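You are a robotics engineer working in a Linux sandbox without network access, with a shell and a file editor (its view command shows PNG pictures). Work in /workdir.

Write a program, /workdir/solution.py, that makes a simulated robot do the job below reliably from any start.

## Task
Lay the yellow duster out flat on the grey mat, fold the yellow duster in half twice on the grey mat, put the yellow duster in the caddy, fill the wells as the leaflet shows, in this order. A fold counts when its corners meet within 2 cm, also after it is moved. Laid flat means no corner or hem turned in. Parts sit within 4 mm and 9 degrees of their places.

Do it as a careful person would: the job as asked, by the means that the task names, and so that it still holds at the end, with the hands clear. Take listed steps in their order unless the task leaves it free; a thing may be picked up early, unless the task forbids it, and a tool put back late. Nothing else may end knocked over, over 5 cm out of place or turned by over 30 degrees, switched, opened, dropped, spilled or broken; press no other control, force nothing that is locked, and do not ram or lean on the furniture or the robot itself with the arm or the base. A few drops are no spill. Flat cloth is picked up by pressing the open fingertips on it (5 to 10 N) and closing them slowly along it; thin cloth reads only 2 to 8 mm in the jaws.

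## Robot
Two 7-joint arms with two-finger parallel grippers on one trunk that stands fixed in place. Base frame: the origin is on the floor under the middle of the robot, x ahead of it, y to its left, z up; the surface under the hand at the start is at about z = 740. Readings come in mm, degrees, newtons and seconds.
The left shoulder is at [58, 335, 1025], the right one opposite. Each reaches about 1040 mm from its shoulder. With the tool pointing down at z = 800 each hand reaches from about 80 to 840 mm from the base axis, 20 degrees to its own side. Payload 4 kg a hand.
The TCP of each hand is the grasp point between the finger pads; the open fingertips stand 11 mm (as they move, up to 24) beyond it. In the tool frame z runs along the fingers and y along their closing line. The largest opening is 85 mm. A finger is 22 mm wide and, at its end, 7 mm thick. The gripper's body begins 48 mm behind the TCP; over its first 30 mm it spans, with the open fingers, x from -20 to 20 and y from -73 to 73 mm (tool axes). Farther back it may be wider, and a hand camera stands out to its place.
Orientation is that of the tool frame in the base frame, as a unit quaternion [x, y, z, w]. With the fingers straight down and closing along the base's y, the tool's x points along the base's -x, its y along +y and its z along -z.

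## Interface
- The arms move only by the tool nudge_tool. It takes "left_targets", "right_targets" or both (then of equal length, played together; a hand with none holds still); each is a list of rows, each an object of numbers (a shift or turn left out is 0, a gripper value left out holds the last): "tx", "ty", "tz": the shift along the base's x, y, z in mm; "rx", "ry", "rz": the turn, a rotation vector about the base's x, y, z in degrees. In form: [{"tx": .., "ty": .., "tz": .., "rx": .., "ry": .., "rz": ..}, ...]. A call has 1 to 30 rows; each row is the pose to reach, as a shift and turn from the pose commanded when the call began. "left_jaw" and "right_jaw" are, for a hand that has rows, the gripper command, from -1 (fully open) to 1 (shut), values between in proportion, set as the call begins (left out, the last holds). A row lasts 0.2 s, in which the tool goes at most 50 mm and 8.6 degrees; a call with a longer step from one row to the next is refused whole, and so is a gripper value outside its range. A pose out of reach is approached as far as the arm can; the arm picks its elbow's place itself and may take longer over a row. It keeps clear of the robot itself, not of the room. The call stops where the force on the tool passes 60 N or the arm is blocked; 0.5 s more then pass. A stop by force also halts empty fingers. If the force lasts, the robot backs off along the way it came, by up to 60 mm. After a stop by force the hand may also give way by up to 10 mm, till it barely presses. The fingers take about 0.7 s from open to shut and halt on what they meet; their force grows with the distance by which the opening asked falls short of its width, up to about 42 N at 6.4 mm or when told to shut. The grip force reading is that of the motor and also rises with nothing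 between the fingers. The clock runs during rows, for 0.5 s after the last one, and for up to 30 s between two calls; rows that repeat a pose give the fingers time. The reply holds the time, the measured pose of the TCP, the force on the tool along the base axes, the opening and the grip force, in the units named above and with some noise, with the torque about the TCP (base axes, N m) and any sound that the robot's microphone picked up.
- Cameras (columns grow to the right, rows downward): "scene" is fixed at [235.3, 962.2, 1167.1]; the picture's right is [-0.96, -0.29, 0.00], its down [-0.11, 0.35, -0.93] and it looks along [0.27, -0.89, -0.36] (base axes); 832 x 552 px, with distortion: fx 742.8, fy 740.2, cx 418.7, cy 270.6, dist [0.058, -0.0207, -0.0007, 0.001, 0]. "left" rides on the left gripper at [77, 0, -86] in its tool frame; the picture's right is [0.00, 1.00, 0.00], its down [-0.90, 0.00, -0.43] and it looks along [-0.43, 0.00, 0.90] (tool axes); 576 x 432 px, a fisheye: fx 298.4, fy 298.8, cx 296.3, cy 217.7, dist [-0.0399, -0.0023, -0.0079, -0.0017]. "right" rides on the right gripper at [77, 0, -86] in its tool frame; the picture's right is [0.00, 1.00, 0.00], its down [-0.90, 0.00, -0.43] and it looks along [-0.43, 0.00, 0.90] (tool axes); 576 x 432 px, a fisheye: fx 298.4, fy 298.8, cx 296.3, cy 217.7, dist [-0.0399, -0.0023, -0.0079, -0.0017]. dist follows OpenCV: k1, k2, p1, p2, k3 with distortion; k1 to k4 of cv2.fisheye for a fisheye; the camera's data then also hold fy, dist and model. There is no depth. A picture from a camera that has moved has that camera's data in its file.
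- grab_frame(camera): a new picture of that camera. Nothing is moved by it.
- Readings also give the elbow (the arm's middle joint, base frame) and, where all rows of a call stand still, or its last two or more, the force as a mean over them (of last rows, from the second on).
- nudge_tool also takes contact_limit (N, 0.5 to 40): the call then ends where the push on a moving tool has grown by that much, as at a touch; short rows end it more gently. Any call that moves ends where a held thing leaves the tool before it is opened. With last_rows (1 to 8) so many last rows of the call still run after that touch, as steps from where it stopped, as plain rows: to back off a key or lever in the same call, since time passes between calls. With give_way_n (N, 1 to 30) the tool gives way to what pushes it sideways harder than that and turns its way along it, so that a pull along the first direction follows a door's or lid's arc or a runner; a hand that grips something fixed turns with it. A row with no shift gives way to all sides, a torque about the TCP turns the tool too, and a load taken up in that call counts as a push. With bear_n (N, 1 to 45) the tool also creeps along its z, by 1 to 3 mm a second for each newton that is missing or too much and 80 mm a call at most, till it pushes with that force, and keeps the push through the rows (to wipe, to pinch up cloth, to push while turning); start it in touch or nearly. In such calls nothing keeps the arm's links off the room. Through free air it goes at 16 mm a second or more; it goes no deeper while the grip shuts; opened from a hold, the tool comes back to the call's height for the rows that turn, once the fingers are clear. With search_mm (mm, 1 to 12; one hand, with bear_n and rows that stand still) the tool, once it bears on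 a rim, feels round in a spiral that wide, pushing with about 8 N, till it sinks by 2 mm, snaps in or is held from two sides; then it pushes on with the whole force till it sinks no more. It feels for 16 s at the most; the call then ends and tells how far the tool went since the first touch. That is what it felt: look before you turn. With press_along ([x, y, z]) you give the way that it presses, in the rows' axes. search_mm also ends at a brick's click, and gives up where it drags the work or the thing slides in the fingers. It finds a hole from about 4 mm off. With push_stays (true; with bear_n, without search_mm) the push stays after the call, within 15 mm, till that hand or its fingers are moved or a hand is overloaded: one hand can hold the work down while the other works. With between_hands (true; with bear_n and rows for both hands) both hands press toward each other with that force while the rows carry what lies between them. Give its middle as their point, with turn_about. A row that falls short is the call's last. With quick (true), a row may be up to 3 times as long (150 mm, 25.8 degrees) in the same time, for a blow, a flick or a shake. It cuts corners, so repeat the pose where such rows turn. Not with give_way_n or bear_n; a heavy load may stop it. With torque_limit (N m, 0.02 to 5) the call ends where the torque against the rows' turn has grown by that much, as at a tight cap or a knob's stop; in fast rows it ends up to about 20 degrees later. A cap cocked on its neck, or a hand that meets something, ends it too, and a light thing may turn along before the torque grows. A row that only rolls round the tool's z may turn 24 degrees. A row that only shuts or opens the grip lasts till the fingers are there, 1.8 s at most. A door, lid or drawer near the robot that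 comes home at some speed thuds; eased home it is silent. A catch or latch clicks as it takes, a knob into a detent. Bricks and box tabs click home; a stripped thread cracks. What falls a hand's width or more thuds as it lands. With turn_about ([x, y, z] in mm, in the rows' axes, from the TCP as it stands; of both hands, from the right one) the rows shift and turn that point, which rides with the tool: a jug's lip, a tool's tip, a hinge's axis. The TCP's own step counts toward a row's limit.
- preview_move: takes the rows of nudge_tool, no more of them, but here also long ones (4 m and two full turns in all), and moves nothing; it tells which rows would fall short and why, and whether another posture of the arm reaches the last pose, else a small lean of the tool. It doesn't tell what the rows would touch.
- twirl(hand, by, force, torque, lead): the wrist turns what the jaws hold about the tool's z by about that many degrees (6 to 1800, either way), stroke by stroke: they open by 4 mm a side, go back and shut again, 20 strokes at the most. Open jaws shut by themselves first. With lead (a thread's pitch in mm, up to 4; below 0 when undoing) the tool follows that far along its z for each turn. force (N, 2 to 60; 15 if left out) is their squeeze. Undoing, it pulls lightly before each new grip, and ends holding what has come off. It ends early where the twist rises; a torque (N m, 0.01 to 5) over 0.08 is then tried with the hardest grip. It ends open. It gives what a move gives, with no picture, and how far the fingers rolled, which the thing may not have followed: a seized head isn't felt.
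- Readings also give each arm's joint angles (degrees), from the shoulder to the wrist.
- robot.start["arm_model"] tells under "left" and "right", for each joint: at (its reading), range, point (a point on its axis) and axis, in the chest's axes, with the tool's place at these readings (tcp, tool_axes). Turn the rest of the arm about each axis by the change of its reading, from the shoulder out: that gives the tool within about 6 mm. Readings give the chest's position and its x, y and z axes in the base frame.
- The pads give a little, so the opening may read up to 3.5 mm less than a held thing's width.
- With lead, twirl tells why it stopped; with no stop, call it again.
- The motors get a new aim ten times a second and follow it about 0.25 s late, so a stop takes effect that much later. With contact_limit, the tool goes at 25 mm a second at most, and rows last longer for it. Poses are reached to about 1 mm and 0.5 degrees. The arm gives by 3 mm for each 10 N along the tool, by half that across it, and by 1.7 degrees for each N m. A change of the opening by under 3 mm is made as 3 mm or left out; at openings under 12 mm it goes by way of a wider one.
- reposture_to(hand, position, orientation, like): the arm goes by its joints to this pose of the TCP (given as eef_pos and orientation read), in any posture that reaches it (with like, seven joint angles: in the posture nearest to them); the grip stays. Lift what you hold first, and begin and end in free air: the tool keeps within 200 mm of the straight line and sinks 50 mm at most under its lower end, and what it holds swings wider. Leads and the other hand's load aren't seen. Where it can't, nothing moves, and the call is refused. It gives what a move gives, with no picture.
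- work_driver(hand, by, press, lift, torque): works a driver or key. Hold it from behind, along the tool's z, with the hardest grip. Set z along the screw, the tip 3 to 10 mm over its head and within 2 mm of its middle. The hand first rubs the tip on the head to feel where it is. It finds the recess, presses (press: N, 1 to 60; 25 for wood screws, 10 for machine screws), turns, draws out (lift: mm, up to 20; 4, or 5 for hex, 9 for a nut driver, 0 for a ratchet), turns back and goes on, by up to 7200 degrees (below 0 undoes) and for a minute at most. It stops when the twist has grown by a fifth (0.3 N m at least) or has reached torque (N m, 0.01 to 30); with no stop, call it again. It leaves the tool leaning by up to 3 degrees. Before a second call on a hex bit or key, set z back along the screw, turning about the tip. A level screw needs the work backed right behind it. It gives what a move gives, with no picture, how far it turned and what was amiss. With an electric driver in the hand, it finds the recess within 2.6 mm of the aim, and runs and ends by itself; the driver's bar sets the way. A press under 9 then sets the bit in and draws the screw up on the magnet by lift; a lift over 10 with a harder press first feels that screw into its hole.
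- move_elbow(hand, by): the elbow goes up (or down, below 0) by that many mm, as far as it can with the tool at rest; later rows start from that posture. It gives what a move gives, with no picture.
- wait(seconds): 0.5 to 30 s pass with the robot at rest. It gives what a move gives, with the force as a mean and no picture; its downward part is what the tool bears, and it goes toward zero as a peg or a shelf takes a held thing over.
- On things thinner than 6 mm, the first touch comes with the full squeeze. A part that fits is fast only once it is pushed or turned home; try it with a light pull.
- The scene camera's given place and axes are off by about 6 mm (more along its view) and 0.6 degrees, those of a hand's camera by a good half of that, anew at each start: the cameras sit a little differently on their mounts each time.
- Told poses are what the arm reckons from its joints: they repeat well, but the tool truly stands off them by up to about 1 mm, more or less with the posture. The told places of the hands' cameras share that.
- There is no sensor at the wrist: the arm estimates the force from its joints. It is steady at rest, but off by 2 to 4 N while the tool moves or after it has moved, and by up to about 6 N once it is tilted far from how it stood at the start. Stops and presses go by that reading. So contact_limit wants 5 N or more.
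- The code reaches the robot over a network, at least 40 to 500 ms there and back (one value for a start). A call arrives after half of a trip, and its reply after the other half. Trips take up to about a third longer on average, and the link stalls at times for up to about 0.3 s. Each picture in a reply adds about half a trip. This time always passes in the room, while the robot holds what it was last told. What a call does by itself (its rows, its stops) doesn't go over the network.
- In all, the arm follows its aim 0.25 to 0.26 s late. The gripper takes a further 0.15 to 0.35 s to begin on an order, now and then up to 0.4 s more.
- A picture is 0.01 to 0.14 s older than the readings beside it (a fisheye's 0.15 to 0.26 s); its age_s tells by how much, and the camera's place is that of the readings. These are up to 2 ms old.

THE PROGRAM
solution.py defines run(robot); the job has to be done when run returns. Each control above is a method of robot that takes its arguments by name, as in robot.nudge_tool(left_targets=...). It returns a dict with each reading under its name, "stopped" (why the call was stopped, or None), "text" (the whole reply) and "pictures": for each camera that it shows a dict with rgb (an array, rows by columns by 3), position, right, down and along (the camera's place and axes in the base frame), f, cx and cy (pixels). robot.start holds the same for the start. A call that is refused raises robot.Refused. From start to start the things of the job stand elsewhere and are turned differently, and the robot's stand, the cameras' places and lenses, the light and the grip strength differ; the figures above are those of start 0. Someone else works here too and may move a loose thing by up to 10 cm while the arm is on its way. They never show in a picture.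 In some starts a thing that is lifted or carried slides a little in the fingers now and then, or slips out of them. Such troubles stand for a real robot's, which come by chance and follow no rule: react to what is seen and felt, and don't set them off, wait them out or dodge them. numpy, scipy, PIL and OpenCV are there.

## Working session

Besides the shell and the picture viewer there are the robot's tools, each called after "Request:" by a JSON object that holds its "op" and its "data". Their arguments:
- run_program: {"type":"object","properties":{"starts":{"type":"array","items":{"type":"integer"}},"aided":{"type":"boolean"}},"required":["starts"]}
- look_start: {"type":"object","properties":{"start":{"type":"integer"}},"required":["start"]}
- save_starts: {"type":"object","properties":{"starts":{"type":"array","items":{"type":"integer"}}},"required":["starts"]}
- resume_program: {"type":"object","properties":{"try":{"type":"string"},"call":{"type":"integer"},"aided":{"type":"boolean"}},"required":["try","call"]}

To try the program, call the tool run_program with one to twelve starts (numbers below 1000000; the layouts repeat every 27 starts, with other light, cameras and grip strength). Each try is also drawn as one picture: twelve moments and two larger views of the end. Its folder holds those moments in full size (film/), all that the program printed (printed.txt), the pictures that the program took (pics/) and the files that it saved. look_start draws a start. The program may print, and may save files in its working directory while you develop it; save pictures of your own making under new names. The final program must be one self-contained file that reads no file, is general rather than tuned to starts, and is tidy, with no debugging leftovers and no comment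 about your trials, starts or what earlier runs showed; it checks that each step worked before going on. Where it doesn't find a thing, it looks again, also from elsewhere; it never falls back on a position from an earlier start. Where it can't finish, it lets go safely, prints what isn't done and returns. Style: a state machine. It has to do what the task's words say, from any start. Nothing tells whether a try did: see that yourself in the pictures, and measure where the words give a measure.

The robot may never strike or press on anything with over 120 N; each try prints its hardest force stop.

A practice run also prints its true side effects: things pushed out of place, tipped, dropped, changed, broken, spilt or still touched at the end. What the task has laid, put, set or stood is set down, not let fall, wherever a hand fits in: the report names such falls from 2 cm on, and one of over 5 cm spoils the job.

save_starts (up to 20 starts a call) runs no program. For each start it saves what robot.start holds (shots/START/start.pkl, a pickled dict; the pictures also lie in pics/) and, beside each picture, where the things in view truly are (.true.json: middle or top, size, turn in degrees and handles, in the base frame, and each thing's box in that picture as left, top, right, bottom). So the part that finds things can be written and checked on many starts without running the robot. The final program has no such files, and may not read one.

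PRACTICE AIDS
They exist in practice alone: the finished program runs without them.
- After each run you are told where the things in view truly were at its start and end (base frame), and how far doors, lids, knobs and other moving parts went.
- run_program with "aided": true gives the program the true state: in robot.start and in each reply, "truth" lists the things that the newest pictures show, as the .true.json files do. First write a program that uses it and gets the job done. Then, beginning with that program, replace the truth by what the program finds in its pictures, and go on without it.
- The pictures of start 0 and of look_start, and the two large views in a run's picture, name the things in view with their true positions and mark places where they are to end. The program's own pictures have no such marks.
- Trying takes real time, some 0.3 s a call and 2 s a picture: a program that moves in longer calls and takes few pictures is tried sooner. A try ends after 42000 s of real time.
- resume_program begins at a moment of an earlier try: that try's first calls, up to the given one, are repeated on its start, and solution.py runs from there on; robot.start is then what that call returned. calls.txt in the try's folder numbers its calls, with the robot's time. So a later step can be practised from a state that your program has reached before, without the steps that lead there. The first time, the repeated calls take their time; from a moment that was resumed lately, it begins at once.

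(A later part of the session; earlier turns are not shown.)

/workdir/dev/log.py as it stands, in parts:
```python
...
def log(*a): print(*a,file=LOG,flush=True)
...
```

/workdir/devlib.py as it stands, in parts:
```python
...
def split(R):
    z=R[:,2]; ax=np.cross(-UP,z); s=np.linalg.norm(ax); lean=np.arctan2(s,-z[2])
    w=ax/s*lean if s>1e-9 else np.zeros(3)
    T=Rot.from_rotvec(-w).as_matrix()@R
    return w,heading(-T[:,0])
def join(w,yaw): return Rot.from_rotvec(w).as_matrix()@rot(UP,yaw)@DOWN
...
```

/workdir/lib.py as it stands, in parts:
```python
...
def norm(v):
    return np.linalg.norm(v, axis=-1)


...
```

Request:
{"op": "run_program", "data": {"starts": [271,285,277,273,282,287,294,293,276,279,272,275], "aided": true}}

```text
start 271: the program ran to its end; ended at 349 s after 178 calls; force stops 0; side effects: none; picture: runs/083_start271/film.png
truly, at the start (base frame, mm): yellow duster middle [610.0, -315.0, 741.0], its own corners [[812.0, -406.0, 741.0], [704.0, -124.0, 742.0], [419.0, -227.0, 741.0], [527.0, -496.0, 724.0]], 100% lying open; grey mat top [445.0, -8.0, 744.0], turned -94.0 degrees; caddy top [381.0, 320.0, 746.0], turned -90.0 degrees; caddy middle [430.0, 320.0, 755.0], turned -90.0 degrees; silver paint bottle middle [367.0, 637.0, 755.0], turned 178.0 degrees; gold paint bottle middle [548.0, 549.0, 783.0], turned -95.0 degrees; black paint bottle middle [460.0, 585.0, 783.0], turned 9.0 degrees; white glue bottle middle [543.0, 485.0, 792.0], turned -95.0 degrees; red paint dauber middle [366.0, 445.0, 766.0], turned -9.0 degrees; blue paint dauber middle [396.0, 503.0, 776.0], turned 39.0 degrees; green paint dauber middle [268.0, 599.0, 751.0], turned 86.0 degrees; orange paint dauber middle [386.0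, 562.0, 776.0], turned -119.0 degrees; grey mat middle [445.0, -8.0, 742.0], turned -94.0 degrees; bottle board middle [441.0, 526.0, 743.0], turned -95.0 degrees; caddy leaflet middle [762.0, 305.0, 873.0], turned -89.0 degrees
truly, at the end (base frame, mm): yellow duster middle [368.0, 329.0, 755.0], its own corners [[433.0, 260.0, 761.0], [446.0, 274.0, 747.0], [434.0, 253.0, 761.0], [418.0, 246.0, 764.0]], 24% lying open; grey mat top [444.0, -10.0, 744.0], turned -94.0 degrees; caddy top [381.0, 320.0, 746.0], turned -90.0 degrees; caddy middle [430.0, 320.0, 755.0], turned -90.0 degrees; silver paint bottle middle [367.0, 637.0, 755.0], turned 178.0 degrees; gold paint bottle middle [548.0, 549.0, 783.0], turned -95.0 degrees; black paint bottle middle [460.0, 585.0, 783.0], turned 9.0 degrees; white glue bottle middle [543.0, 485.0, 792.0], turned -95.0 degrees; red paint dauber middle [366.0, 445.0, 766.0], turned -9.0 degrees; blue paint dauber middle [396.0, 503.0, 776.0], turned 39.0 degrees; green paint dauber middle [268.0, 599.0, 751.0], turned 86.0 degrees; orange paint dauber middle [386.0, 562.0, 776.0], turned -119.0 degrees; bottle board middle [441.0, 526.0, 743.0], turned -95.0 degrees; grey mat middle [444.0, -10.0, 742.0], turned -94.0 degrees; caddy leaflet middle [762.0, 305.0, 873.0], turned -89.0 degrees

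start 285: the program ran to its end; ended at 289 s after 153 calls; force stops 0; side effects: none; picture: runs/083_start285/film.png
truly, at the start (base frame, mm): yellow duster middle [539.0, -368.0, 741.0], its own corners [[748.0, -438.0, 741.0], [611.0, -168.0, 745.0], [339.0, -302.0, 741.0], [476.0, -543.0, 709.0]], 100% lying open; grey mat top [432.0, -71.0, 744.0], turned -90.0 degrees; caddy top [392.0, 263.0, 746.0], turned -91.0 degrees; caddy middle [441.0, 262.0, 755.0], turned -91.0 degrees; silver paint bottle middle [409.0, 580.0, 755.0], turned -2.0 degrees; gold paint bottle middle [552.0, 576.0, 755.0], turned -5.0 degrees; black paint bottle middle [471.0, 589.0, 755.0], turned 178.0 degrees; white glue bottle middle [524.0, 471.0, 792.0], turned -59.0 degrees; red paint dauber middle [610.0, 406.0, 751.0], turned 89.0 degrees; blue paint dauber middle [447.0, 476.0, 776.0], turned -124.0 degrees; green paint dauber middle [341.0, 441.0, 776.0], turned 83.0 degrees; orange paint dauber middle [302.0, 582.0, 751.0], turned -178.0 degrees; grey mat middle [432.0, -71.0, 742.0], turned -90.0 degrees; bottle board middle [430.0, 470.0, 743.0], turned -90.0 degrees; caddy leaflet middle [761.0, 240.0, 873.0], turned -87.0 degrees
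truly, at the end (base frame, mm): yellow duster middle [429.0, -72.0, 745.0], its own corners [[585.0, -225.0, 745.0], [582.0, 76.0, 747.0], [280.0, 75.0, 747.0], [298.0, -208.0, 745.0]], 100% lying open; grey mat top [432.0, -71.0, 744.0], turned -90.0 degrees; caddy top [392.0, 263.0, 746.0], turned -91.0 degrees; caddy middle [441.0, 262.0, 755.0], turned -91.0 degrees; silver paint bottle middle [409.0, 580.0, 755.0], turned -2.0 degrees; gold paint bottle middle [552.0, 576.0, 755.0], turned -5.0 degrees; black paint bottle middle [471.0, 589.0, 755.0], turned 178.0 degrees; white glue bottle middle [524.0, 471.0, 792.0], turned -59.0 degrees; red paint dauber middle [610.0, 406.0, 751.0], turned 89.0 degrees; blue paint dauber middle [447.0, 476.0, 776.0], turned -124.0 degrees; green paint dauber middle [341.0, 441.0, 776.0], turned 83.0 degrees; orange paint dauber middle [302.0, 582.0, 751.0], turned -178.0 degrees; grey mat middle [432.0, -71.0, 742.0], turned -90.0 degrees; caddy leaflet middle [761.0, 240.0, 873.0], turned -87.0 degrees; bottle board middle [430.0, 470.0, 743.0], turned -90.0 degrees

start 277: the program ran to its end; ended at 217 s after 112 calls; force stops 0; side effects: none; picture: runs/083_start277/film.png
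truly, at the start (base frame, mm): yellow duster middle [687.0, -351.0, 741.0], its own corners [[878.0, -463.0, 741.0], [801.0, -171.0, 742.0], [506.0, -242.0, 741.0], [583.0, -535.0, 740.0]], 100% lying open; grey mat top [482.0, -50.0, 744.0], turned -92.0 degrees; caddy top [437.0, 276.0, 746.0], turned -91.0 degrees; caddy middle [486.0, 275.0, 755.0], turned -91.0 degrees; silver paint bottle middle [515.0, 438.0, 783.0], turned -90.0 degrees; gold paint bottle middle [584.0, 473.0, 783.0], turned -135.0 degrees; black paint bottle middle [482.0, 582.0, 755.0], turned -178.0 degrees; white glue bottle middle [464.0, 429.0, 792.0], turned 159.0 degrees; red paint dauber middle [337.0, 417.0, 776.0], turned -123.0 degrees; blue paint dauber middle [340.0, 508.0, 776.0], turned 118.0 degrees; green paint dauber middle [662.0, 419.0, 751.0], turned 90.0 degrees; orange paint dauber middle [402.0, 527.0, 776.0], turned 140.0 degrees; grey mat middle [482.0, -50.0, 742.0], turned -92.0 degrees; bottle board middle [480.0, 470.0, 743.0], turned -90.0 degrees; caddy leaflet middle [795.0, 300.0, 873.0], turned -88.0 degrees
truly, at the end (base frame, mm): yellow duster middle [489.0, -38.0, 745.0], its own corners [[638.0, -184.0, 748.0], [635.0, 113.0, 745.0], [340.0, 101.0, 751.0], [357.0, -196.0, 745.0]], 98% lying open; grey mat top [482.0, -50.0, 744.0], turned -92.0 degrees; caddy top [437.0, 276.0, 746.0], turned -91.0 degrees; caddy middle [486.0, 275.0, 755.0], turned -91.0 degrees; silver paint bottle middle [515.0, 438.0, 783.0], turned -90.0 degrees; gold paint bottle middle [584.0, 473.0, 783.0], turned -135.0 degrees; black paint bottle middle [482.0, 582.0, 755.0], turned -178.0 degrees; white glue bottle middle [464.0, 429.0, 792.0], turned 159.0 degrees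; red paint dauber middle [337.0, 417.0, 776.0], turned -123.0 degrees; blue paint dauber middle [340.0, 508.0, 776.0], turned 118.0 degrees; green paint dauber middle [662.0, 419.0, 751.0], turned 90.0 degrees; orange paint dauber middle [402.0, 527.0, 776.0], turned 140.0 degrees; grey mat middle [482.0, -50.0, 742.0], turned -92.0 degrees; caddy leaflet middle [795.0, 300.0, 873.0], turned -88.0 degrees
stretch: a move was stopped: stopped in row 1 (left hand): the arm was blocked (hand on the other arm); the commanded pose is now the measured one

start 273: the program ran to its end; ended at 351 s after 181 calls; force stops 0; side effects: none; picture: runs/083_start273/film.png
truly, at the start (base frame, mm): yellow duster middle [668.0, -354.0, 741.0], its own corners [[882.0, -410.0, 741.0], [727.0, -150.0, 742.0], [465.0, -300.0, 741.0], [616.0, -549.0, 727.0]], 100% lying open; grey mat top [488.0, -52.0, 744.0], turned -92.0 degrees; caddy top [438.0, 261.0, 746.0], turned -87.0 degrees; caddy middle [487.0, 264.0, 755.0], turned -87.0 degrees; silver paint bottle middle [381.0, 506.0, 783.0], turned -108.0 degrees; gold paint bottle middle [593.0, 572.0, 755.0], turned 179.0 degrees; black paint bottle middle [662.0, 438.0, 755.0], turned 93.0 degrees; white glue bottle middle [572.0, 455.0, 792.0], turned -84.0 degrees; red paint dauber middle [290.0, 506.0, 751.0], turned -89.0 degrees; blue paint dauber middle [506.0, 497.0, 776.0], turned -174.0 degrees; green paint dauber middle [305.0, 419.0, 751.0], turned 90.0 degrees; orange paint dauber middle [528.0, 586.0, 751.0], turned 178.0 degrees; grey mat middle [488.0, -52.0, 742.0], turned -92.0 degrees; bottle board middle [480.0, 470.0, 743.0], turned -90.0 degrees; caddy leaflet middle [822.0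, 271.0, 873.0], turned -100.0 degrees
truly, at the end (base frame, mm): yellow duster middle [426.0, 273.0, 762.0], its own corners [[526.0, 244.0, 747.0], [495.0, 217.0, 747.0], [500.0, 220.0, 749.0], [513.0, 222.0, 750.0]], 22% lying open; grey mat top [488.0, -52.0, 744.0], turned -92.0 degrees; caddy top [438.0, 261.0, 746.0], turned -87.0 degrees; caddy middle [487.0, 264.0, 755.0], turned -87.0 degrees; silver paint bottle middle [381.0, 506.0, 783.0], turned -108.0 degrees; gold paint bottle middle [593.0, 572.0, 755.0], turned 179.0 degrees; black paint bottle middle [662.0, 438.0, 755.0], turned 93.0 degrees; white glue bottle middle [572.0, 455.0, 792.0], turned -84.0 degrees; red paint dauber middle [290.0, 506.0, 751.0], turned -89.0 degrees; blue paint dauber middle [506.0, 497.0, 776.0], turned -174.0 degrees; green paint dauber middle [305.0, 419.0, 751.0], turned 90.0 degrees; orange paint dauber middle [528.0, 586.0, 751.0], turned 178.0 degrees; bottle board middle [480.0, 470.0, 743.0], turned -90.0 degrees; grey mat middle [488.0, -52.0, 742.0], turned -92.0 degrees; caddy leaflet middle [822.0, 271.0, 873.0], turned -100.0 degrees

start 282: the program ran to its end; ended at 356 s after 194 calls; force stops 0; side effects: none; picture: runs/083_start282/film.png
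truly, at the start (base frame, mm): yellow duster middle [648.0, -307.0, 741.0], its own corners [[828.0, -436.0, 741.0], [778.0, -138.0, 742.0], [478.0, -182.0, 745.0], [528.0, -480.0, 741.0]], 100% lying open; grey mat top [490.0, -22.0, 744.0], turned -88.0 degrees; caddy top [446.0, 322.0, 746.0], turned -93.0 degrees; caddy middle [495.0, 319.0, 755.0], turned -93.0 degrees; silver paint bottle middle [366.0, 499.0, 783.0], turned -55.0 degrees; gold paint bottle middle [452.0, 579.0, 783.0], turned -13.0 degrees; black paint bottle middle [551.0, 499.0, 783.0], turned -14.0 degrees; white glue bottle middle [679.0, 522.0, 772.0], turned 68.0 degrees; red paint dauber middle [583.0, 583.0, 776.0], turned -178.0 degrees; blue paint dauber middle [338.0, 558.0, 776.0], turned 150.0 degrees; green paint dauber middle [390.0, 635.0, 751.0], turned -176.0 degrees; orange paint dauber middle [429.0, 528.0, 776.0], turned -91.0 degrees; bottle board middle [468.0, 527.0, 743.0], turned -87.0 degrees; grey mat middle [490.0, -22.0, 742.0], turned -88.0 degrees; caddy leaflet middle [807.0, 350.0, 873.0], turned -86.0 degrees
truly, at the end (base frame, mm): yellow duster middle [440.0, 333.0, 754.0], its own corners [[509.0, 251.0, 748.0], [504.0, 274.0, 747.0], [501.0, 264.0, 747.0], [511.0, 249.0, 747.0]], 25% lying open; grey mat top [490.0, -22.0, 744.0], turned -88.0 degrees; caddy top [446.0, 322.0, 746.0], turned -93.0 degrees; caddy middle [495.0, 319.0, 755.0], turned -93.0 degrees; silver paint bottle middle [366.0, 499.0, 783.0], turned -55.0 degrees; gold paint bottle middle [452.0, 579.0, 783.0], turned -13.0 degrees; black paint bottle middle [551.0, 499.0, 783.0], turned -14.0 degrees; white glue bottle middle [679.0, 522.0, 772.0], turned 68.0 degrees;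 red paint dauber middle [583.0, 583.0, 776.0], turned -178.0 degrees; blue paint dauber middle [338.0, 558.0, 776.0], turned 150.0 degrees; green paint dauber middle [390.0, 635.0, 751.0], turned -176.0 degrees; orange paint dauber middle [429.0, 528.0, 776.0], turned -91.0 degrees; bottle board middle [468.0, 527.0, 743.0], turned -87.0 degrees; caddy leaflet middle [807.0, 350.0, 873.0], turned -86.0 degrees; grey mat middle [490.0, -22.0, 742.0], turned -88.0 degrees

start 287: the program ran to its end; ended at 358 s after 177 calls; force stops 0; side effects: none; picture: runs/083_start287/film.png
truly, at the start (base frame, mm): yellow duster middle [662.0, -500.0, 741.0], its own corners [[869.0, -579.0, 741.0], [741.0, -304.0, 742.0], [465.0, -428.0, 741.0], [604.0, -600.0, 746.0]], 100% lying open; grey mat top [495.0, -170.0, 744.0], turned -88.0 degrees; caddy top [431.0, 170.0, 746.0], turned -90.0 degrees; caddy middle [480.0, 170.0, 755.0], turned -90.0 degrees; silver paint bottle middle [516.0, 360.0, 783.0], turned -82.0 degrees; gold paint bottle middle [576.0, 432.0, 783.0], turned -82.0 degrees; black paint bottle middle [488.0, 415.0, 783.0], turned 65.0 degrees; white glue bottle middle [672.0, 373.0, 757.0], turned -59.0 degrees; red paint dauber middle [415.0, 364.0, 776.0], turned -47.0 degrees; blue paint dauber middle [368.0, 405.0, 776.0], turned -82.0 degrees; green paint dauber middle [338.0, 359.0, 776.0], turned -118.0 degrees; orange paint dauber middle [382.0, 318.0, 776.0], turned -78.0 degrees; grey mat middle [495.0, -170.0, 742.0], turned -88.0 degrees; bottle board middle [477.0, 387.0, 743.0], turned -82.0 degrees; caddy leaflet middle [803.0, 181.0, 873.0], turned -88.0 degrees
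truly, at the end (base frame, mm): yellow duster middle [419.0, 179.0, 756.0], its own corners [[489.0, 104.0, 748.0], [487.0, 118.0, 747.0], [476.0, 96.0, 749.0], [482.0, 98.0, 750.0]], 23% lying open; grey mat top [495.0, -171.0, 744.0], turned -88.0 degrees; caddy top [431.0, 170.0, 746.0], turned -90.0 degrees; caddy middle [480.0, 170.0, 755.0], turned -90.0 degrees; silver paint bottle middle [516.0, 360.0, 783.0], turned -82.0 degrees; gold paint bottle middle [576.0, 432.0, 783.0], turned -82.0 degrees; black paint bottle middle [488.0, 415.0, 783.0], turned 65.0 degrees; white glue bottle middle [672.0, 373.0, 757.0], turned -59.0 degrees; red paint dauber middle [415.0, 364.0, 776.0], turned -47.0 degrees; blue paint dauber middle [368.0, 405.0, 776.0], turned -82.0 degrees; green paint dauber middle [338.0, 359.0, 776.0], turned -118.0 degrees; orange paint dauber middle [382.0, 318.0, 776.0], turned -78.0 degrees; bottle board middle [477.0, 387.0, 743.0], turned -82.0 degrees; caddy leaflet middle [803.0, 181.0, 873.0], turned -88.0 degrees; grey mat middle [495.0, -171.0, 742.0], turned -88.0 degrees

start 294: the program ran to its end; ended at 350 s after 159 calls; force stops 0; side effects: none; picture: runs/083_start294/film.png
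truly, at the start (base frame, mm): yellow duster middle [580.0, -333.0, 741.0], its own corners [[796.0, -381.0, 741.0], [632.0, -127.0, 746.0], [374.0, -287.0, 741.0], [536.0, -499.0, 769.0]], 100% lying open; grey mat top [502.0, 1.0, 744.0], turned -89.0 degrees; caddy top [447.0, 313.0, 746.0], turned -92.0 degrees; caddy middle [496.0, 312.0, 755.0], turned -92.0 degrees; silver paint bottle middle [402.0, 532.0, 783.0], turned 97.0 degrees; gold paint bottle middle [596.0, 593.0, 783.0], turned -41.0 degrees; black paint bottle middle [432.0, 487.0, 783.0], turned 25.0 degrees; white glue bottle middle [382.0, 658.0, 757.0], turned -165.0 degrees; red paint dauber middle [590.0, 451.0, 770.0], turned 144.0 degrees; blue paint dauber middle [457.0, 626.0, 751.0], turned 12.0 degrees; green paint dauber middle [504.0, 441.0, 751.0], turned -144.0 degrees; orange paint dauber middle [477.0, 514.0, 776.0], turned 53.0 degrees; bottle board middle [510.0, 541.0, 743.0], turned -78.0 degrees; grey mat middle [502.0, 1.0, 742.0], turned -89.0 degrees; caddy leaflet middle [816.0, 351.0, 873.0], turned -88.0 degrees
truly, at the end (base frame, mm): yellow duster middle [448.0, 323.0, 750.0], its own corners [[504.0, 242.0, 754.0], [521.0, 254.0, 747.0], [519.0, 247.0, 750.0], [503.0, 244.0, 749.0]], 28% lying open; grey mat top [502.0, 1.0, 744.0], turned -89.0 degrees; caddy top [447.0, 313.0, 746.0], turned -92.0 degrees; caddy middle [496.0, 312.0, 755.0], turned -92.0 degrees; silver paint bottle middle [402.0, 532.0, 783.0], turned 97.0 degrees; gold paint bottle middle [596.0, 593.0, 783.0], turned -41.0 degrees; black paint bottle middle [432.0, 487.0, 783.0], turned 25.0 degrees; white glue bottle middle [382.0, 658.0, 757.0], turned -165.0 degrees; red paint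 dauber middle [590.0, 451.0, 770.0], turned 144.0 degrees; blue paint dauber middle [457.0, 626.0, 751.0], turned 12.0 degrees; green paint dauber middle [504.0, 441.0, 751.0], turned -144.0 degrees; orange paint dauber middle [477.0, 514.0, 776.0], turned 53.0 degrees; bottle board middle [510.0, 541.0, 743.0], turned -78.0 degrees; grey mat middle [502.0, 1.0, 742.0], turned -89.0 degrees; caddy leaflet middle [816.0, 351.0, 873.0], turned -88.0 degrees

start 293: the program ran to its end; ended at 300 s after 175 calls; force stops 0; side effects: none; picture: runs/083_start293/film.png
truly, at the start (base frame, mm): yellow duster middle [632.0, -336.0, 740.0], its own corners [[802.0, -477.0, 741.0], [772.0, -176.0, 742.0], [470.0, -201.0, 741.0], [502.0, -496.0, 728.0]], 100% lying open; grey mat top [445.0, 0.0, 744.0], turned -89.0 degrees; caddy top [368.0, 320.0, 746.0], turned -94.0 degrees; caddy middle [416.0, 316.0, 755.0], turned -94.0 degrees; silver paint bottle middle [545.0, 493.0, 783.0], turned 55.0 degrees; gold paint bottle middle [581.0, 569.0, 783.0], turned 25.0 degrees; black paint bottle middle [492.0, 583.0, 783.0], turned 63.0 degrees; white glue bottle middle [336.0, 591.0, 792.0], turned -34.0 degrees; red paint dauber middle [499.0, 515.0, 776.0], turned -180.0 degrees; blue paint dauber middle [430.0, 621.0, 751.0], turned 176.0 degrees; green paint dauber middle [398.0, 551.0, 776.0], turned 179.0 degrees; orange paint dauber middle [272.0, 530.0, 770.0], turned -174.0 degrees; grey mat middle [445.0, 0.0, 742.0], turned -89.0 degrees; bottle board middle [439.0, 525.0, 743.0], turned -95.0 degrees; caddy leaflet middle [766.0, 309.0, 873.0], turned -94.0 degrees
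truly, at the end (base frame, mm): yellow duster middle [367.0, 328.0, 749.0], its own corners [[441.0, 247.0, 749.0], [426.0, 252.0, 747.0], [425.0, 252.0, 748.0], [433.0, 249.0, 749.0]], 27% lying open; grey mat top [445.0, 0.0, 744.0], turned -89.0 degrees; caddy top [368.0, 320.0, 746.0], turned -94.0 degrees; caddy middle [416.0, 316.0, 755.0], turned -94.0 degrees; silver paint bottle middle [545.0, 493.0, 783.0], turned 55.0 degrees; gold paint bottle middle [581.0, 569.0, 783.0], turned 25.0 degrees; black paint bottle middle [492.0, 583.0, 783.0], turned 63.0 degrees; white glue bottle middle [336.0, 591.0, 792.0], turned -34.0 degrees; red paint dauber middle [499.0, 515.0, 776.0], turned -180.0 degrees; blue paint dauber middle [430.0, 621.0, 751.0], turned 176.0 degrees; green paint dauber middle [398.0, 551.0, 776.0], turned 179.0 degrees; orange paint dauber middle [272.0, 530.0, 770.0], turned -174.0 degrees; bottle board middle [439.0, 525.0, 743.0], turned -95.0 degrees; grey mat middle [445.0, 0.0, 742.0], turned -89.0 degrees; caddy leaflet middle [766.0, 309.0, 873.0], turned -94.0 degrees

start 276: the program ran to its end; ended at 309 s after 174 calls; force stops 0; side effects: none; picture: runs/083_start276/film.png
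truly, at the start (base frame, mm): yellow duster middle [724.0, -471.0, 740.0], its own corners [[910.0, -592.0, 741.0], [846.0, -296.0, 742.0], [548.0, -355.0, 741.0], [613.0, -649.0, 736.0]], 100% lying open; grey mat top [541.0, -152.0, 744.0], turned -87.0 degrees; caddy top [467.0, 170.0, 746.0], turned -92.0 degrees; caddy middle [516.0, 168.0, 755.0], turned -92.0 degrees; silver paint bottle middle [371.0, 411.0, 755.0], turned -93.0 degrees; gold paint bottle middle [651.0, 418.0, 783.0], turned -175.0 degrees; black paint bottle middle [549.0, 432.0, 783.0], turned -51.0 degrees; white glue bottle middle [650.0, 322.0, 792.0], turned 84.0 degrees; red paint dauber middle [376.0, 324.0, 751.0], turned -91.0 degrees; blue paint dauber middle [602.0, 330.0, 776.0], turned 96.0 degrees; green paint dauber middle [472.0, 345.0, 776.0], turned 34.0 degrees; orange paint dauber middle [459.0, 411.0, 776.0], turned 13.0 degrees; grey mat middle [541.0, -152.0, 742.0], turned -87.0 degrees; bottle board middle [560.0, 376.0, 743.0], turned -93.0 degrees
truly, at the end (base frame, mm): yellow duster middle [466.0, 198.0, 755.0], its own corners [[532.0, 130.0, 748.0], [479.0, 123.0, 748.0], [507.0, 89.0, 748.0], [516.0, 111.0, 748.0]], 26% lying open; grey mat top [541.0, -152.0, 744.0], turned -86.0 degrees; caddy top [467.0, 170.0, 746.0], turned -92.0 degrees; caddy middle [516.0, 168.0, 755.0], turned -92.0 degrees; silver paint bottle middle [371.0, 411.0, 755.0], turned -93.0 degrees; gold paint bottle middle [651.0, 418.0, 783.0], turned -175.0 degrees; black paint bottle middle [549.0, 432.0, 783.0], turned -51.0 degrees; white glue bottle middle [650.0, 322.0, 792.0], turned 84.0 degrees; red paint dauber middle [376.0, 324.0, 751.0], turned -91.0 degrees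; blue paint dauber middle [602.0, 330.0, 776.0], turned 96.0 degrees; green paint dauber middle [472.0, 345.0, 776.0], turned 34.0 degrees; orange paint dauber middle [459.0, 411.0, 776.0], turned 13.0 degrees; bottle board middle [560.0, 376.0, 743.0], turned -93.0 degrees; grey mat middle [541.0, -152.0, 742.0], turned -86.0 degrees; caddy leaflet middle [874.0, 185.0, 873.0], turned -94.0 degrees

start 279: the program ran to its end; ended at 284 s after 163 calls; force stops 0; side effects: none; picture: runs/083_start279/film.png
truly, at the start (base frame, mm): yellow duster middle [714.0, -508.0, 741.0], its own corners [[901.0, -626.0, 741.0], [831.0, -332.0, 742.0], [535.0, -398.0, 741.0], [627.0, -639.0, 768.0]], 100% lying open; grey mat top [588.0, -142.0, 744.0], turned -90.0 degrees; caddy top [539.0, 159.0, 746.0], turned -90.0 degrees; caddy middle [588.0, 159.0, 755.0], turned -90.0 degrees; silver paint bottle middle [627.0, 378.0, 783.0], turned 75.0 degrees; gold paint bottle middle [518.0, 357.0, 783.0], turned -142.0 degrees; black paint bottle middle [614.0, 430.0, 783.0], turned 176.0 degrees; white glue bottle middle [695.0, 343.0, 792.0], turned 29.0 degrees; red paint dauber middle [422.0, 399.0, 751.0], turned 85.0 degrees; blue paint dauber middle [469.0, 442.0, 776.0], turned 94.0 degrees; green paint dauber middle [737.0, 434.0, 770.0], turned 46.0 degrees; orange paint dauber middle [625.0, 327.0, 776.0], turned -13.0 degrees; grey mat middle [588.0, -142.0, 742.0], turned -90.0 degrees
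truly, at the end (base frame, mm): yellow duster middle [519.0, 140.0, 757.0], its own corners [[610.0, 81.0, 747.0], [609.0, 95.0, 747.0], [491.0, 26.0, 768.0], [515.0, 27.0, 771.0]], 34% lying open; grey mat top [588.0, -142.0, 744.0], turned -90.0 degrees; caddy top [539.0, 159.0, 746.0], turned -90.0 degrees; caddy middle [588.0, 159.0, 755.0], turned -90.0 degrees; silver paint bottle middle [627.0, 378.0, 783.0], turned 75.0 degrees; gold paint bottle middle [518.0, 357.0, 783.0], turned -142.0 degrees; black paint bottle middle [614.0, 430.0, 783.0], turned 176.0 degrees; white glue bottle middle [695.0, 343.0, 792.0], turned 29.0 degrees; red paint dauber middle [422.0, 399.0, 751.0], turned 85.0 degrees; blue paint dauber middle [469.0, 442.0, 776.0], turned 94.0 degrees; green paint dauber middle [737.0, 434.0, 770.0], turned 46.0 degrees; orange paint dauber middle [625.0, 327.0, 776.0], turned -13.0 degrees; bottle board middle [598.0, 376.0, 743.0], turned -99.0 degrees; grey mat middle [588.0, -142.0, 742.0], turned -90.0 degrees; caddy leaflet middle [903.0, 185.0, 873.0], turned -90.0 degrees

start 272: the program ran to its end; ended at 333 s after 175 calls; force stops 0; side effects: none; picture: runs/083_start272/film.png
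truly, at the start (base frame, mm): yellow duster middle [649.0, -412.0, 741.0], its own corners [[855.0, -491.0, 741.0], [731.0, -215.0, 745.0], [452.0, -335.0, 741.0], [577.0, -594.0, 723.0]], 100% lying open; grey mat top [545.0, -109.0, 744.0], turned -89.0 degrees; caddy top [459.0, 208.0, 746.0], turned -90.0 degrees; caddy middle [508.0, 209.0, 755.0], turned -90.0 degrees; silver paint bottle middle [593.0, 531.0, 755.0], turned -2.0 degrees; gold paint bottle middle [659.0, 533.0, 755.0], turned -1.0 degrees; black paint bottle middle [522.0, 455.0, 783.0], turned 90.0 degrees; white glue bottle middle [668.0, 364.0, 792.0], turned -117.0 degrees; red paint dauber middle [717.0, 472.0, 751.0], turned -79.0 degrees; blue paint dauber middle [469.0, 439.0, 776.0], turned 22.0 degrees; green paint dauber middle [434.0, 388.0, 776.0], turned -89.0 degrees; orange paint dauber middle [363.0, 394.0, 751.0], turned -85.0 degrees; grey mat middle [545.0, -109.0, 742.0], turned -89.0 degrees; bottle board middle [538.0, 422.0, 743.0], turned -89.0 degrees; caddy leaflet middle [854.0, 225.0, 873.0], turned -89.0 degrees
truly, at the end (base frame, mm): yellow duster middle [460.0, 222.0, 750.0], its own corners [[538.0, 146.0, 750.0], [531.0, 174.0, 747.0], [529.0, 147.0, 749.0], [531.0, 145.0, 750.0]], 27% lying open; grey mat top [545.0, -109.0, 744.0], turned -89.0 degrees; caddy top [459.0, 209.0, 746.0], turned -90.0 degrees; caddy middle [508.0, 209.0, 755.0], turned -90.0 degrees; silver paint bottle middle [593.0, 531.0, 755.0], turned -2.0 degrees; gold paint bottle middle [659.0, 533.0, 755.0], turned -1.0 degrees; black paint bottle middle [522.0, 455.0, 783.0], turned 90.0 degrees; white glue bottle middle [668.0, 364.0, 792.0], turned -117.0 degrees; red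 paint dauber middle [717.0, 472.0, 751.0], turned -79.0 degrees; blue paint dauber middle [469.0, 439.0, 776.0], turned 22.0 degrees; green paint dauber middle [434.0, 388.0, 776.0], turned -89.0 degrees; orange paint dauber middle [363.0, 394.0, 751.0], turned -85.0 degrees; bottle board middle [538.0, 422.0, 743.0], turned -89.0 degrees; grey mat middle [545.0, -109.0, 742.0], turned -89.0 degrees; caddy leaflet middle [854.0, 225.0, 873.0], turned -89.0 degrees

start 275: the program ran to its end; ended at 318 s after 166 calls; force stops 0; side effects: sk cloth is still touched; picture: runs/083_start275/film.png
truly, at the start (base frame, mm): yellow duster middle [663.0, -317.0, 741.0], its own corners [[849.0, -437.0, 741.0], [784.0, -141.0, 742.0], [487.0, -201.0, 741.0], [551.0, -496.0, 737.0]], 100% lying open; grey mat top [533.0, -8.0, 744.0], turned -90.0 degrees; caddy top [499.0, 314.0, 746.0], turned -87.0 degrees; caddy middle [547.0, 316.0, 755.0], turned -87.0 degrees; silver paint bottle middle [498.0, 631.0, 755.0], turned -2.0 degrees; gold paint bottle middle [613.0, 535.0, 783.0], turned -123.0 degrees; black paint bottle middle [568.0, 466.0, 783.0], turned 18.0 degrees; white glue bottle middle [656.0, 466.0, 792.0], turned 77.0 degrees; red paint dauber middle [564.0, 521.0, 776.0], turned 51.0 degrees; blue paint dauber middle [422.0, 580.0, 776.0], turned 170.0 degrees; green paint dauber middle [491.0, 473.0, 776.0], turned 153.0 degrees; orange paint dauber middle [350.0, 482.0, 751.0], turned -84.0 degrees; grey mat middle [533.0, -8.0, 742.0], turned -90.0 degrees; bottle board middle [530.0, 520.0, 743.0], turned -90.0 degrees
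truly, at the end (base frame, mm): yellow duster middle [485.0, 213.0, 769.0], its own corners [[544.0, 152.0, 748.0], [530.0, 130.0, 745.0], [543.0, 123.0, 746.0], [531.0, 132.0, 748.0]], 27% lying open; grey mat top [533.0, -8.0, 744.0], turned -90.0 degrees; caddy top [499.0, 314.0, 746.0], turned -87.0 degrees; caddy middle [547.0, 316.0, 755.0], turned -87.0 degrees; silver paint bottle middle [498.0, 631.0, 755.0], turned -2.0 degrees; gold paint bottle middle [613.0, 535.0, 783.0], turned -123.0 degrees; black paint bottle middle [568.0, 466.0, 783.0], turned 18.0 degrees; white glue bottle middle [656.0, 466.0, 792.0], turned 77.0 degrees; red paint dauber middle [564.0, 521.0, 776.0], turned 51.0 degrees; blue paint dauber middle [422.0, 580.0, 776.0], turned 170.0 degrees; green paint dauber middle [491.0, 473.0, 776.0], turned 153.0 degrees; orange paint dauber middle [350.0, 482.0, 751.0], turned -84.0 degrees; bottle board middle [530.0, 520.0, 743.0], turned -90.0 degrees; caddy leaflet middle [830.0, 340.0, 873.0], turned -90.0 degrees; grey mat middle [533.0, -8.0, 742.0], turned -90.0 degrees
stow: the left hand does not hold the duster
```

```bash
cd /workdir && cat > tr2.sh <<'E'
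#!/bin/bash
# tr2.sh RUN FROM : corner trace, with the widest gap between corners
python - "$@" <<'P'
import sys,glob,re,numpy as np
run,frm=sys.argv[1:3]; to=sys.argv[3] if len(sys.argv)>3 else 'XXX'
for d in sorted(glob.glob(f'runs/{run}_start*'),key=lambda d:int(d.split('start')[1])):
    L=open(d+'/log.txt').read().split('\n'); print('==',d.split('start')[1],*[l[7:] for l in L if l.startswith('## var')]); on=False; last=None; w=''
    for l in L:
        on=on or l.startswith('## '+frm)
        if on and l.startswith('## '+to): break
        if not on: continue
        ws=re.findall(r' w(\d+\.\d) g',l)
        if ws: w='/'.join(ws)
        if l.startswith(('#>','!!')): print('  ',l[:110])
        m=re.search(r'(\[\[.*\]\]) top (\d+)',l)
        if m:
            c=np.array(eval(m[1])); 
            if l.startswith('##') and not l.startswith('## end'): print('  ',l.split()[1],l.split()[2])
            if last is None or abs(c-last).max()>2:
                D=np.linalg.norm(c[:,None]-c,axis=2); mean=c.mean(0)
                if D.max()>200: print('    %s-%s  gaps %d %d'%((c[0]-c[3])[:2].tolist(),(c[1]-c[2])[:2].tolist(),D[0,3],D[1,2]),'w'+w)
                else: print('    at',mean.round().astype(int).tolist(),*[','.join(map(str,r)) for r in (c-mean).round().astype(int)],'| max %d top %s w%s'%(D.max(),m[2],w))
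                last=c
P
E
bash tr2.sh 083 check_strip
```

```text
== 271 0 18 0
   check_strip 97
    [7, -6]-[0, -3]  gaps 9 3 w
   #> strip 150 -148 [6, 8, 4] [-143, -142, -144]
   check_strip 109
    [-2, -3]-[-10, 0]  gaps 3 10 w0.0/0.0
   #> strip 154 -144 [0, 8, 2] [-146, -144, -147]
   fold_twice 116
   #> grips [-140.    6.    3.] [6. 6. 1.]
    [-2, -4]-[-8, 4]  gaps 4 9 w2.4
   #> lost [] 1.6 2.4
   #> pulls [3.1 5. ]
    at [-6, -177, 21] -8,-12,1 8,18,3 10,6,-4 -10,-11,1 | max 34 top 168 w1.6/2.4
    at [2, -122, 5] 0,-4,2 5,10,-4 -1,-2,0 -4,-4,2 | max 18 top 33 w1.9/2.7
   check_packet 143
    at [3, -119, 4] 0,-4,2 4,10,-4 -1,-3,0 -4,-4,2 | max 16 top 28 w21.9/21.6
   #> bay [-84. 324.   2.] 3
   stow 146
   #> corner [-138.   24.    0.]
    at [-3, -116, 3] -1,-1,1 8,10,-2 -1,-4,-1 -6,-4,1 | max 20 top 42 w3.5
    at [-10, -107, 3] 0,0,2 8,8,-2 0,-4,-1 -6,-5,2 | max 19 top 76 w3.5
    at [-27, -101, 116] 8,-6,10 4,32,-12 -4,-6,-6 -8,-20,8 | max 56 top 270 w3.5
    at [34, 208, 71] 8,-8,11 1,33,-11 -2,-5,-7 -8,-21,8 | max 57 top 225 w3.5
    at [-28, 265, 14] 0,1,3 12,17,-11 2,-5,3 -14,-13,4 | max 42 top 46 w3.5
   check_stowed 176
== 272 1 11 1
   check_strip 98
    [4, -19]-[16, -16]  gaps 19 22 w
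   #> strip 156 -156 [4, 6, 0] [-142, -144, -147]
   check_strip 110
    [-5, -15]-[5, -13]  gaps 15 14 w0.0/0.0
   #> strip 156 -154 [2, 6, -10] [-143, -144, -156]
   fold_twice 117
   #> grips [-140.    4.    3.] [4. 4. 1.]
    [-5, -10]-[3, -11]  gaps 11 11 w2.0
   #> lost [] 1.5 2.0
   #> pulls [-0.4  0.5  2.3]
    at [-4, -93, 18] -3,-14,-1 -1,14,5 6,9,-4 -2,-9,1 | max 28 top 167 w1.5/2.0
    at [-1, -37, 2] 5,-13,2 -3,28,-2 -1,-6,-1 0,-10,1 | max 41 top 28 w1.5/2.0
   check_packet 149
    at [0, -34, 2] 5,-13,2 -3,28,-1 -2,-6,-1 -1,-10,1 | max 41 top 24 w21.5/22.0
   #> bay [-80. 321.   2.] -1
   stow 152
   #> fold [-73. 106.   0.]
    at [-1, -30, 3] 4,-8,1 -2,24,-2 -2,-8,-1 -1,-10,1 | max 34 top 31 w2.0
    at [-2, -16, 3] 4,-8,1 0,24,-2 -2,-8,-1 -2,-10,1 | max 34 top 53 w2.0
    at [-14, 178, 4] 6,-6,-2 -2,20,8 -2,-6,-4 -2,-8,-2 | max 28 top 64 w2.0
    at [-8, 263, 5] 5,-7,1 0,21,-2 -4,-6,0 -2,-8,1 | max 29 top 31 w2.0
   check_stowed 173
== 273 0 11 0
   check_strip 99
    [4, -20]-[19, -15]  gaps 20 24 w
   #> strip 150 -158 [2, 2, -2] [-145, -146, -149]
   check_strip 111
    [-7, -19]-[9, -14]  gaps 20 16 w0.0/0.0
   #> strip 148 -158 [-6, 2, -12] [-145, -148, -157]
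   fold_twice 118
   #> grips [-144.    0.    3.] [-0.  0.  1.]
    [0, -7]-[10, -20]  gaps 7 22 w2.8
   #> lost [] 1.6 2.8
   #> pulls [1.  2.3 4.3]
    at [0, -130, 22] -1,-12,-3 7,18,14 -4,2,-7 -1,-8,-3 | max 34 top 170 w1.6/2.8
    at [-4, -82, 2] 4,-9,2 6,17,-1 -8,-4,-1 -1,-5,1 | max 26 top 30 w1.6/2.8
   check_packet 145
    at [-1, -81, 2] 5,-8,2 3,17,-2 -8,-4,0 -1,-5,0 | max 25 top 26 w21.6/21.6
   #> bay [-61. 310.   2.] 5
   stow 148
   #> corner [-138.   66.    0.]
    at [-3, -76, 1] 6,-2,0 4,14,0 -9,-6,0 -1,-4,0 | max 23 top 43 w3.2
    at [-6, -66, 1] 7,-1,0 3,13,0 -9,-7,0 -1,-6,0 | max 23 top 79 w2.8
    at [-2, -53, 120] 21,2,12 -35,26,-28 4,-15,12 11,-14,4 | max 72 top 273 w2.8
    at [84, 206, 77] 22,6,11 -41,24,-27 6,-16,12 13,-14,5 | max 75 top 230 w2.8
    at [10, 277, 4] 17,18,-1 -13,-9,-1 -8,-5,1 4,-4,1 | max 40 top 55 w2.8
   check_stowed 179
== 275 2 11 1
   check_strip 93
    [4, -15]-[6, -8]  gaps 15 10 w
   #> strip 146 -158 [6, 8, 8] [-142, -140, -140]
   check_strip 106
    [-4, -11]-[-3, -5]  gaps 11 6 w0.0/0.0
   #> strip 146 -156 [2, 8, 0] [-143, -142, -147]
   fold_twice 113
   #> grips [-140.   -4.    3.] [ 6. -4.  1.]
    [-7, -11]-[-10, -21]  gaps 13 23 w6.1
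   #> lost [] 2.3 10.4
   #> pulls [1.1 2.5 3.2]
    at [-20, -172, 26] -26,-28,4 6,21,-6 18,4,-4 2,2,6 | max 58 top 170 w2.3/10.4
    at [-17, -120, 2] -15,-12,0 0,8,-1 14,0,0 2,4,1 | max 31 top 34 w4.1/10.4
   check_packet 147
    at [-16, -117, 2] -10,-5,2 -2,5,-2 12,-3,0 -2,4,0 | max 22 top 35 w22.0/21.5
   #> bay [-33. 321.   2.] 3
   stow 150
   #> fold [-75.  32.   0.]
    at [-16, -116, 3] -8,-2,2 -2,4,-2 12,-4,-1 -2,3,0 | max 20 top 35 w0.9
    at [-14, -111, 3] -3,9,3 -4,-1,-2 10,-8,-1 -4,-1,1 | max 21 top 48 w0.9
   !! stow the left hand does not hold the duster
    at [5, 141, 3] 7,18,1 -7,-4,-2 6,-11,-1 -6,-2,1 | max 29 top 64 w0.3
== 276 2 18 1
   check_strip 99
    [6, -7]-[6, -2]  gaps 9 6 w
   #> strip 150 -148 [4, 8, 6] [-144, -142, -140]
   check_strip 111
    [-4, -3]-[-7, 0]  gaps 5 8 w0.0/0.0
   #> strip 152 -148 [0, 8, 0] [-147, -144, -146]
   fold_twice 118
   #> grips [-140.    5.    3.] [4. 5. 1.]
    [-4, -5]-[-16, -32]  gaps 6 35 w10.0
   #> lost [] 10.0 10.8
   #> pulls [0.3 1.7 1.9]
    at [-35, -80, 32] 16,-48,15 -57,52,-3 17,18,-14 24,-24,2 | max 125 top 172 w9.2/10.8
    at [-36, -25, 1] 22,0,1 -52,28,0 10,-19,0 22,-9,0 | max 82 top 40 w9.2/10.8
   check_packet 148
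    at [-50, -22, 3] 13,2,2 -39,26,-2 16,-19,-2 11,-8,1 | max 71 top 40 w22.1/22.1
   #> bay [-56. 325.   2.] -5
   stow 151
   #> fold [-90. 114.   0.]
    at [-44, -11, 2] 24,16,0 -45,17,0 10,-27,0 12,-6,0 | max 70 top 38 w3.1
    at [-45, 2, 2] 23,16,1 -46,15,-1 11,-26,0 11,-5,1 | max 70 top 66 w2.9
    at [-21, 184, 16] 24,15,15 -30,8,1 -1,-22,-15 6,-2,-1 | max 56 top 74 w2.9
    at [-18, 266, 4] 24,17,1 -28,11,0 -2,-25,0 7,-2,0 | max 52 top 45 w3.1
   check_stowed 172
== 277 2 18 0
== 279 0 11 1
   check_strip 93
    [3, -23]-[-6, -28]  gaps 23 28 w
   #> strip 148 -170 [0, 2, -12] [-147, -144, -142]
   check_strip 105
    [-6, -21]-[-13, -24]  gaps 21 27 w0.0/0.0
   #> strip 148 -170 [-10, 2, -12] [-148, -146, -144]
   fold_twice 112
   #> grips [-142.   -8.    3.] [ 0. -8.  1.]
    [-10, -20]-[-9, -22]  gaps 22 24 w1.2
   #> lost [] 1.6 1.2
   #> pulls [0.9 1.5 3.5]
    at [-41, -72, 10] 37,-26,-6 40,-16,23 -52,80,-9 -25,-36,-7 | max 138 top 160 w1.6/1.2
    at [-52, -42, 1] 38,-23,0 46,31,0 -42,50,0 -40,-57,0 | max 123 top 39 w1.6/0.8
   check_packet 137
    at [-52, -40, 1] 38,-21,0 46,29,0 -42,48,0 -42,-57,0 | max 122 top 40 w22.4/22.0
   #> bay [-52. 301.   2.] 1
   stow 140
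   #> fold [-92.  97.   0.]
    at [-51, -39, 1] 40,-18,0 45,28,0 -43,47,0 -42,-58,0 | max 122 top 40 w1.6
    at [-51, -36, 1] 41,-9,0 45,26,0 -43,44,0 -42,-61,0 | max 123 top 52 w1.6
    at [-36, 107, 1] 54,27,0 56,46,0 -66,-35,0 -44,-37,0 | max 145 top 67 w1.6
    at [-34, 198, 12] 54,24,-8 54,39,-8 -66,-32,8 -42,-31,10 | max 139 top 42 w1.6
   check_stowed 161
    at [-34, 199, 14] 54,24,-11 53,38,-11 -65,-32,10 -41,-31,13 | max 138 top 41 w19.6
== 282 1 11 0
   check_strip 101
    [4, -15]-[5, -7]  gaps 15 9 w
   #> strip 146 -158 [2, 8, 6] [-145, -142, -141]
   check_strip 113
    [-5, -12]-[-6, -4]  gaps 13 7 w0.0/0.0
   #> strip 146 -156 [0, 6, 0] [-146, -144, -149]
   fold_twice 120
   #> grips [-140.   -3.    3.] [ 4. -3.  1.]
    [5, -1]-[-4, -4]  gaps 5 6 w2.0
   #> lost [] 2.0 2.0
   #> pulls [1.8 2.  2.9 3.1 5.3]
    at [-16, -155, 13] -4,-8,-1 -10,14,-2 2,2,0 12,-9,3 | max 31 top 165 w2.0/1.7
    at [-9, -112, 2] 6,-9,0 -10,9,0 -3,4,0 6,-4,0 | max 24 top 25 w2.0/1.7
   check_packet 158
    at [-11, -110, 2] 6,-7,0 -8,7,0 -4,3,0 7,-3,0 | max 19 top 29 w22.1/21.6
   #> bay [-31. 345.   2.] -5
   stow 161
   #> corner [-152.   35.    0.]
    at [-12, -107, 1] 7,-6,1 -9,6,0 -6,3,0 7,-2,0 | max 20 top 44 w2.8
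    at [-24, -98, 2] 6,-6,0 -6,4,-1 -6,2,0 6,-2,0 | max 16 top 81 w2.8
    at [-39, -74, 106] 2,-8,4 -4,18,-2 -3,1,0 6,-10,-3 | max 29 top 276 w2.8
    at [70, 226, 62] 0,-7,4 0,15,0 -3,2,0 4,-10,-4 | max 25 top 232 w2.8
    at [26, 282, 4] 0,-8,0 0,14,0 -4,5,0 4,-12,0 | max 26 top 50 w2.5
   check_stowed 192
    at [27, 281, 3] 2,-9,1 -2,15,0 -5,5,0 4,-11,0 | max 26 top 48 w44.8
== 285 1 18 0
== 287 2 11 0
   check_strip 92
    [5, -14]-[9, -11]  gaps 14 14 w
   #> strip 150 -156 [2, 6, 4] [-145, -144, -143]
   check_strip 104
    [-1, -10]-[-1, -7]  gaps 10 7 w0.0/0.0
   #> strip 150 -152 [-2, 6, -6] [-147, -146, -151]
   fold_twice 111
   #> grips [-142.    1.    3.] [4. 1. 1.]
    [-5, -7]-[-2, -4]  gaps 8 5 w8.8
   #> lost [] 8.4 2.8
   #> pulls [2. 3. 4.]
    at [-8, -92, 34] -10,-16,0 6,16,3 10,10,-4 -6,-10,0 | max 35 top 181 w2.4/2.8
    at [2, -29, 2] 4,-4,2 -8,10,-2 2,-4,0 2,-2,0 | max 18 top 46 w3.6/2.8
   check_packet 142
   #> bay [-51. 343.   2.] -2
   stow 145
   #> corner [-141.  111.    0.]
    at [-3, -25, 2] 5,-1,1 -4,8,-1 -1,-5,0 1,-2,1 | max 13 top 46 w4.1
    at [-10, -20, 2] 4,0,2 -4,8,-2 -2,-6,0 0,-2,0 | max 13 top 82 w4.1
    at [-18, -20, 122] 6,0,5 -4,16,-6 -2,-8,-1 0,-8,2 | max 26 top 277 w4.1
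    at [64, 207, 79] 7,0,5 -3,18,-5 -4,-9,-1 -1,-10,2 | max 28 top 235 w4.1
    at [-1, 276, 4] 6,0,0 4,13,-2 -8,-8,0 -2,-6,2 | max 24 top 50 w4.1
   check_stowed 175
== 293 1 18 1
   check_strip 94
    [2, -16]-[4, -7]  gaps 16 8 w
   #> strip 146 -158 [4, 8, 6] [-144, -140, -140]
   check_strip 106
    [-6, -12]-[-5, -4]  gaps 13 7 w0.0/0.0
   #> strip 146 -156 [2, 8, 2] [-144, -142, -147]
   fold_twice 113
   #> grips [-138.   -2.    3.] [ 6. -2.  1.]
    [-1, -3]-[-3, -3]  gaps 3 5 w1.6/2.4
   #> lost [] 1.6 2.4
   #> pulls [2.  2.5 4. ]
    at [-12, -173, 16] -4,-14,0 0,13,0 2,5,0 2,-5,2 | max 27 top 164 w1.6/2.4
    at [-6, -125, 3] 9,-4,1 -4,4,-2 -5,2,-1 1,-2,1 | max 15 top 24 w2.8/2.4
   check_packet 149
   #> bay [-73. 320.   2.] -5
   stow 152
   #> fold [-73.  22.   0.]
    at [-6, -122, 3] 9,-4,2 -4,2,-2 -5,2,-1 1,-2,1 | max 15 top 21 w2.4
    at [-4, -109, 3] 8,-2,1 -4,2,-2 -6,2,-1 2,-1,1 | max 14 top 49 w2.0
    at [-14, 172, 1] 10,-2,0 -5,2,0 -5,2,0 1,-2,0 | max 15 top 57 w2.0
    at [-11, 249, 4] 10,-3,1 -5,2,-1 -6,2,0 2,0,1 | max 16 top 24 w2.4
   check_stowed 173
== 294 0 18 1
   check_strip 87
    [6, -10]-[4, -5]  gaps 11 6 w
   #> strip 150 -152 [4, 8, 6] [-145, -142, -142]
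   check_strip 99
    [-5, -8]-[-8, -3]  gaps 9 9 w0.0/0.0
   #> strip 150 -150 [2, 8, 0] [-145, -144, -147]
   fold_twice 106
   #> grips [-142.    2.    3.] [6. 2. 1.]
    [-1, -4]-[-6, -4]  gaps 5 7 w2.3
   #> lost [] 1.6 2.3
   #> pulls [2.6 4.7]
    at [-10, -180, 19] -10,-22,2 12,23,4 10,14,-6 -11,-15,1 | max 50 top 166 w1.6/2.3
    at [-9, -124, 4] -7,-6,4 10,8,-3 6,0,0 -9,-3,-1 | max 23 top 25 w1.6/2.3
   check_packet 131
    at [-8, -122, 4] -6,-7,4 10,9,-3 6,0,0 -10,-3,-1 | max 23 top 32 w21.6/22.4
   #> bay [-49. 314.   2.] -3
   stow 134
   #> fold [-77.  27.   0.]
    at [-10, -118, 4] -7,-4,4 10,7,-4 7,-1,0 -9,-3,0 | max 21 top 32 w2.3
    at [-9, -101, 4] -8,-4,4 10,7,-3 7,-1,0 -9,-3,0 | max 22 top 50 w2.0
    at [12, 166, 2] -8,-6,2 10,8,0 8,0,0 -10,-3,0 | max 22 top 60 w2.0
    at [14, 244, 6] -8,-4,4 10,8,-3 8,0,0 -10,-2,-1 | max 21 top 34 w2.9
   check_stowed 157
```

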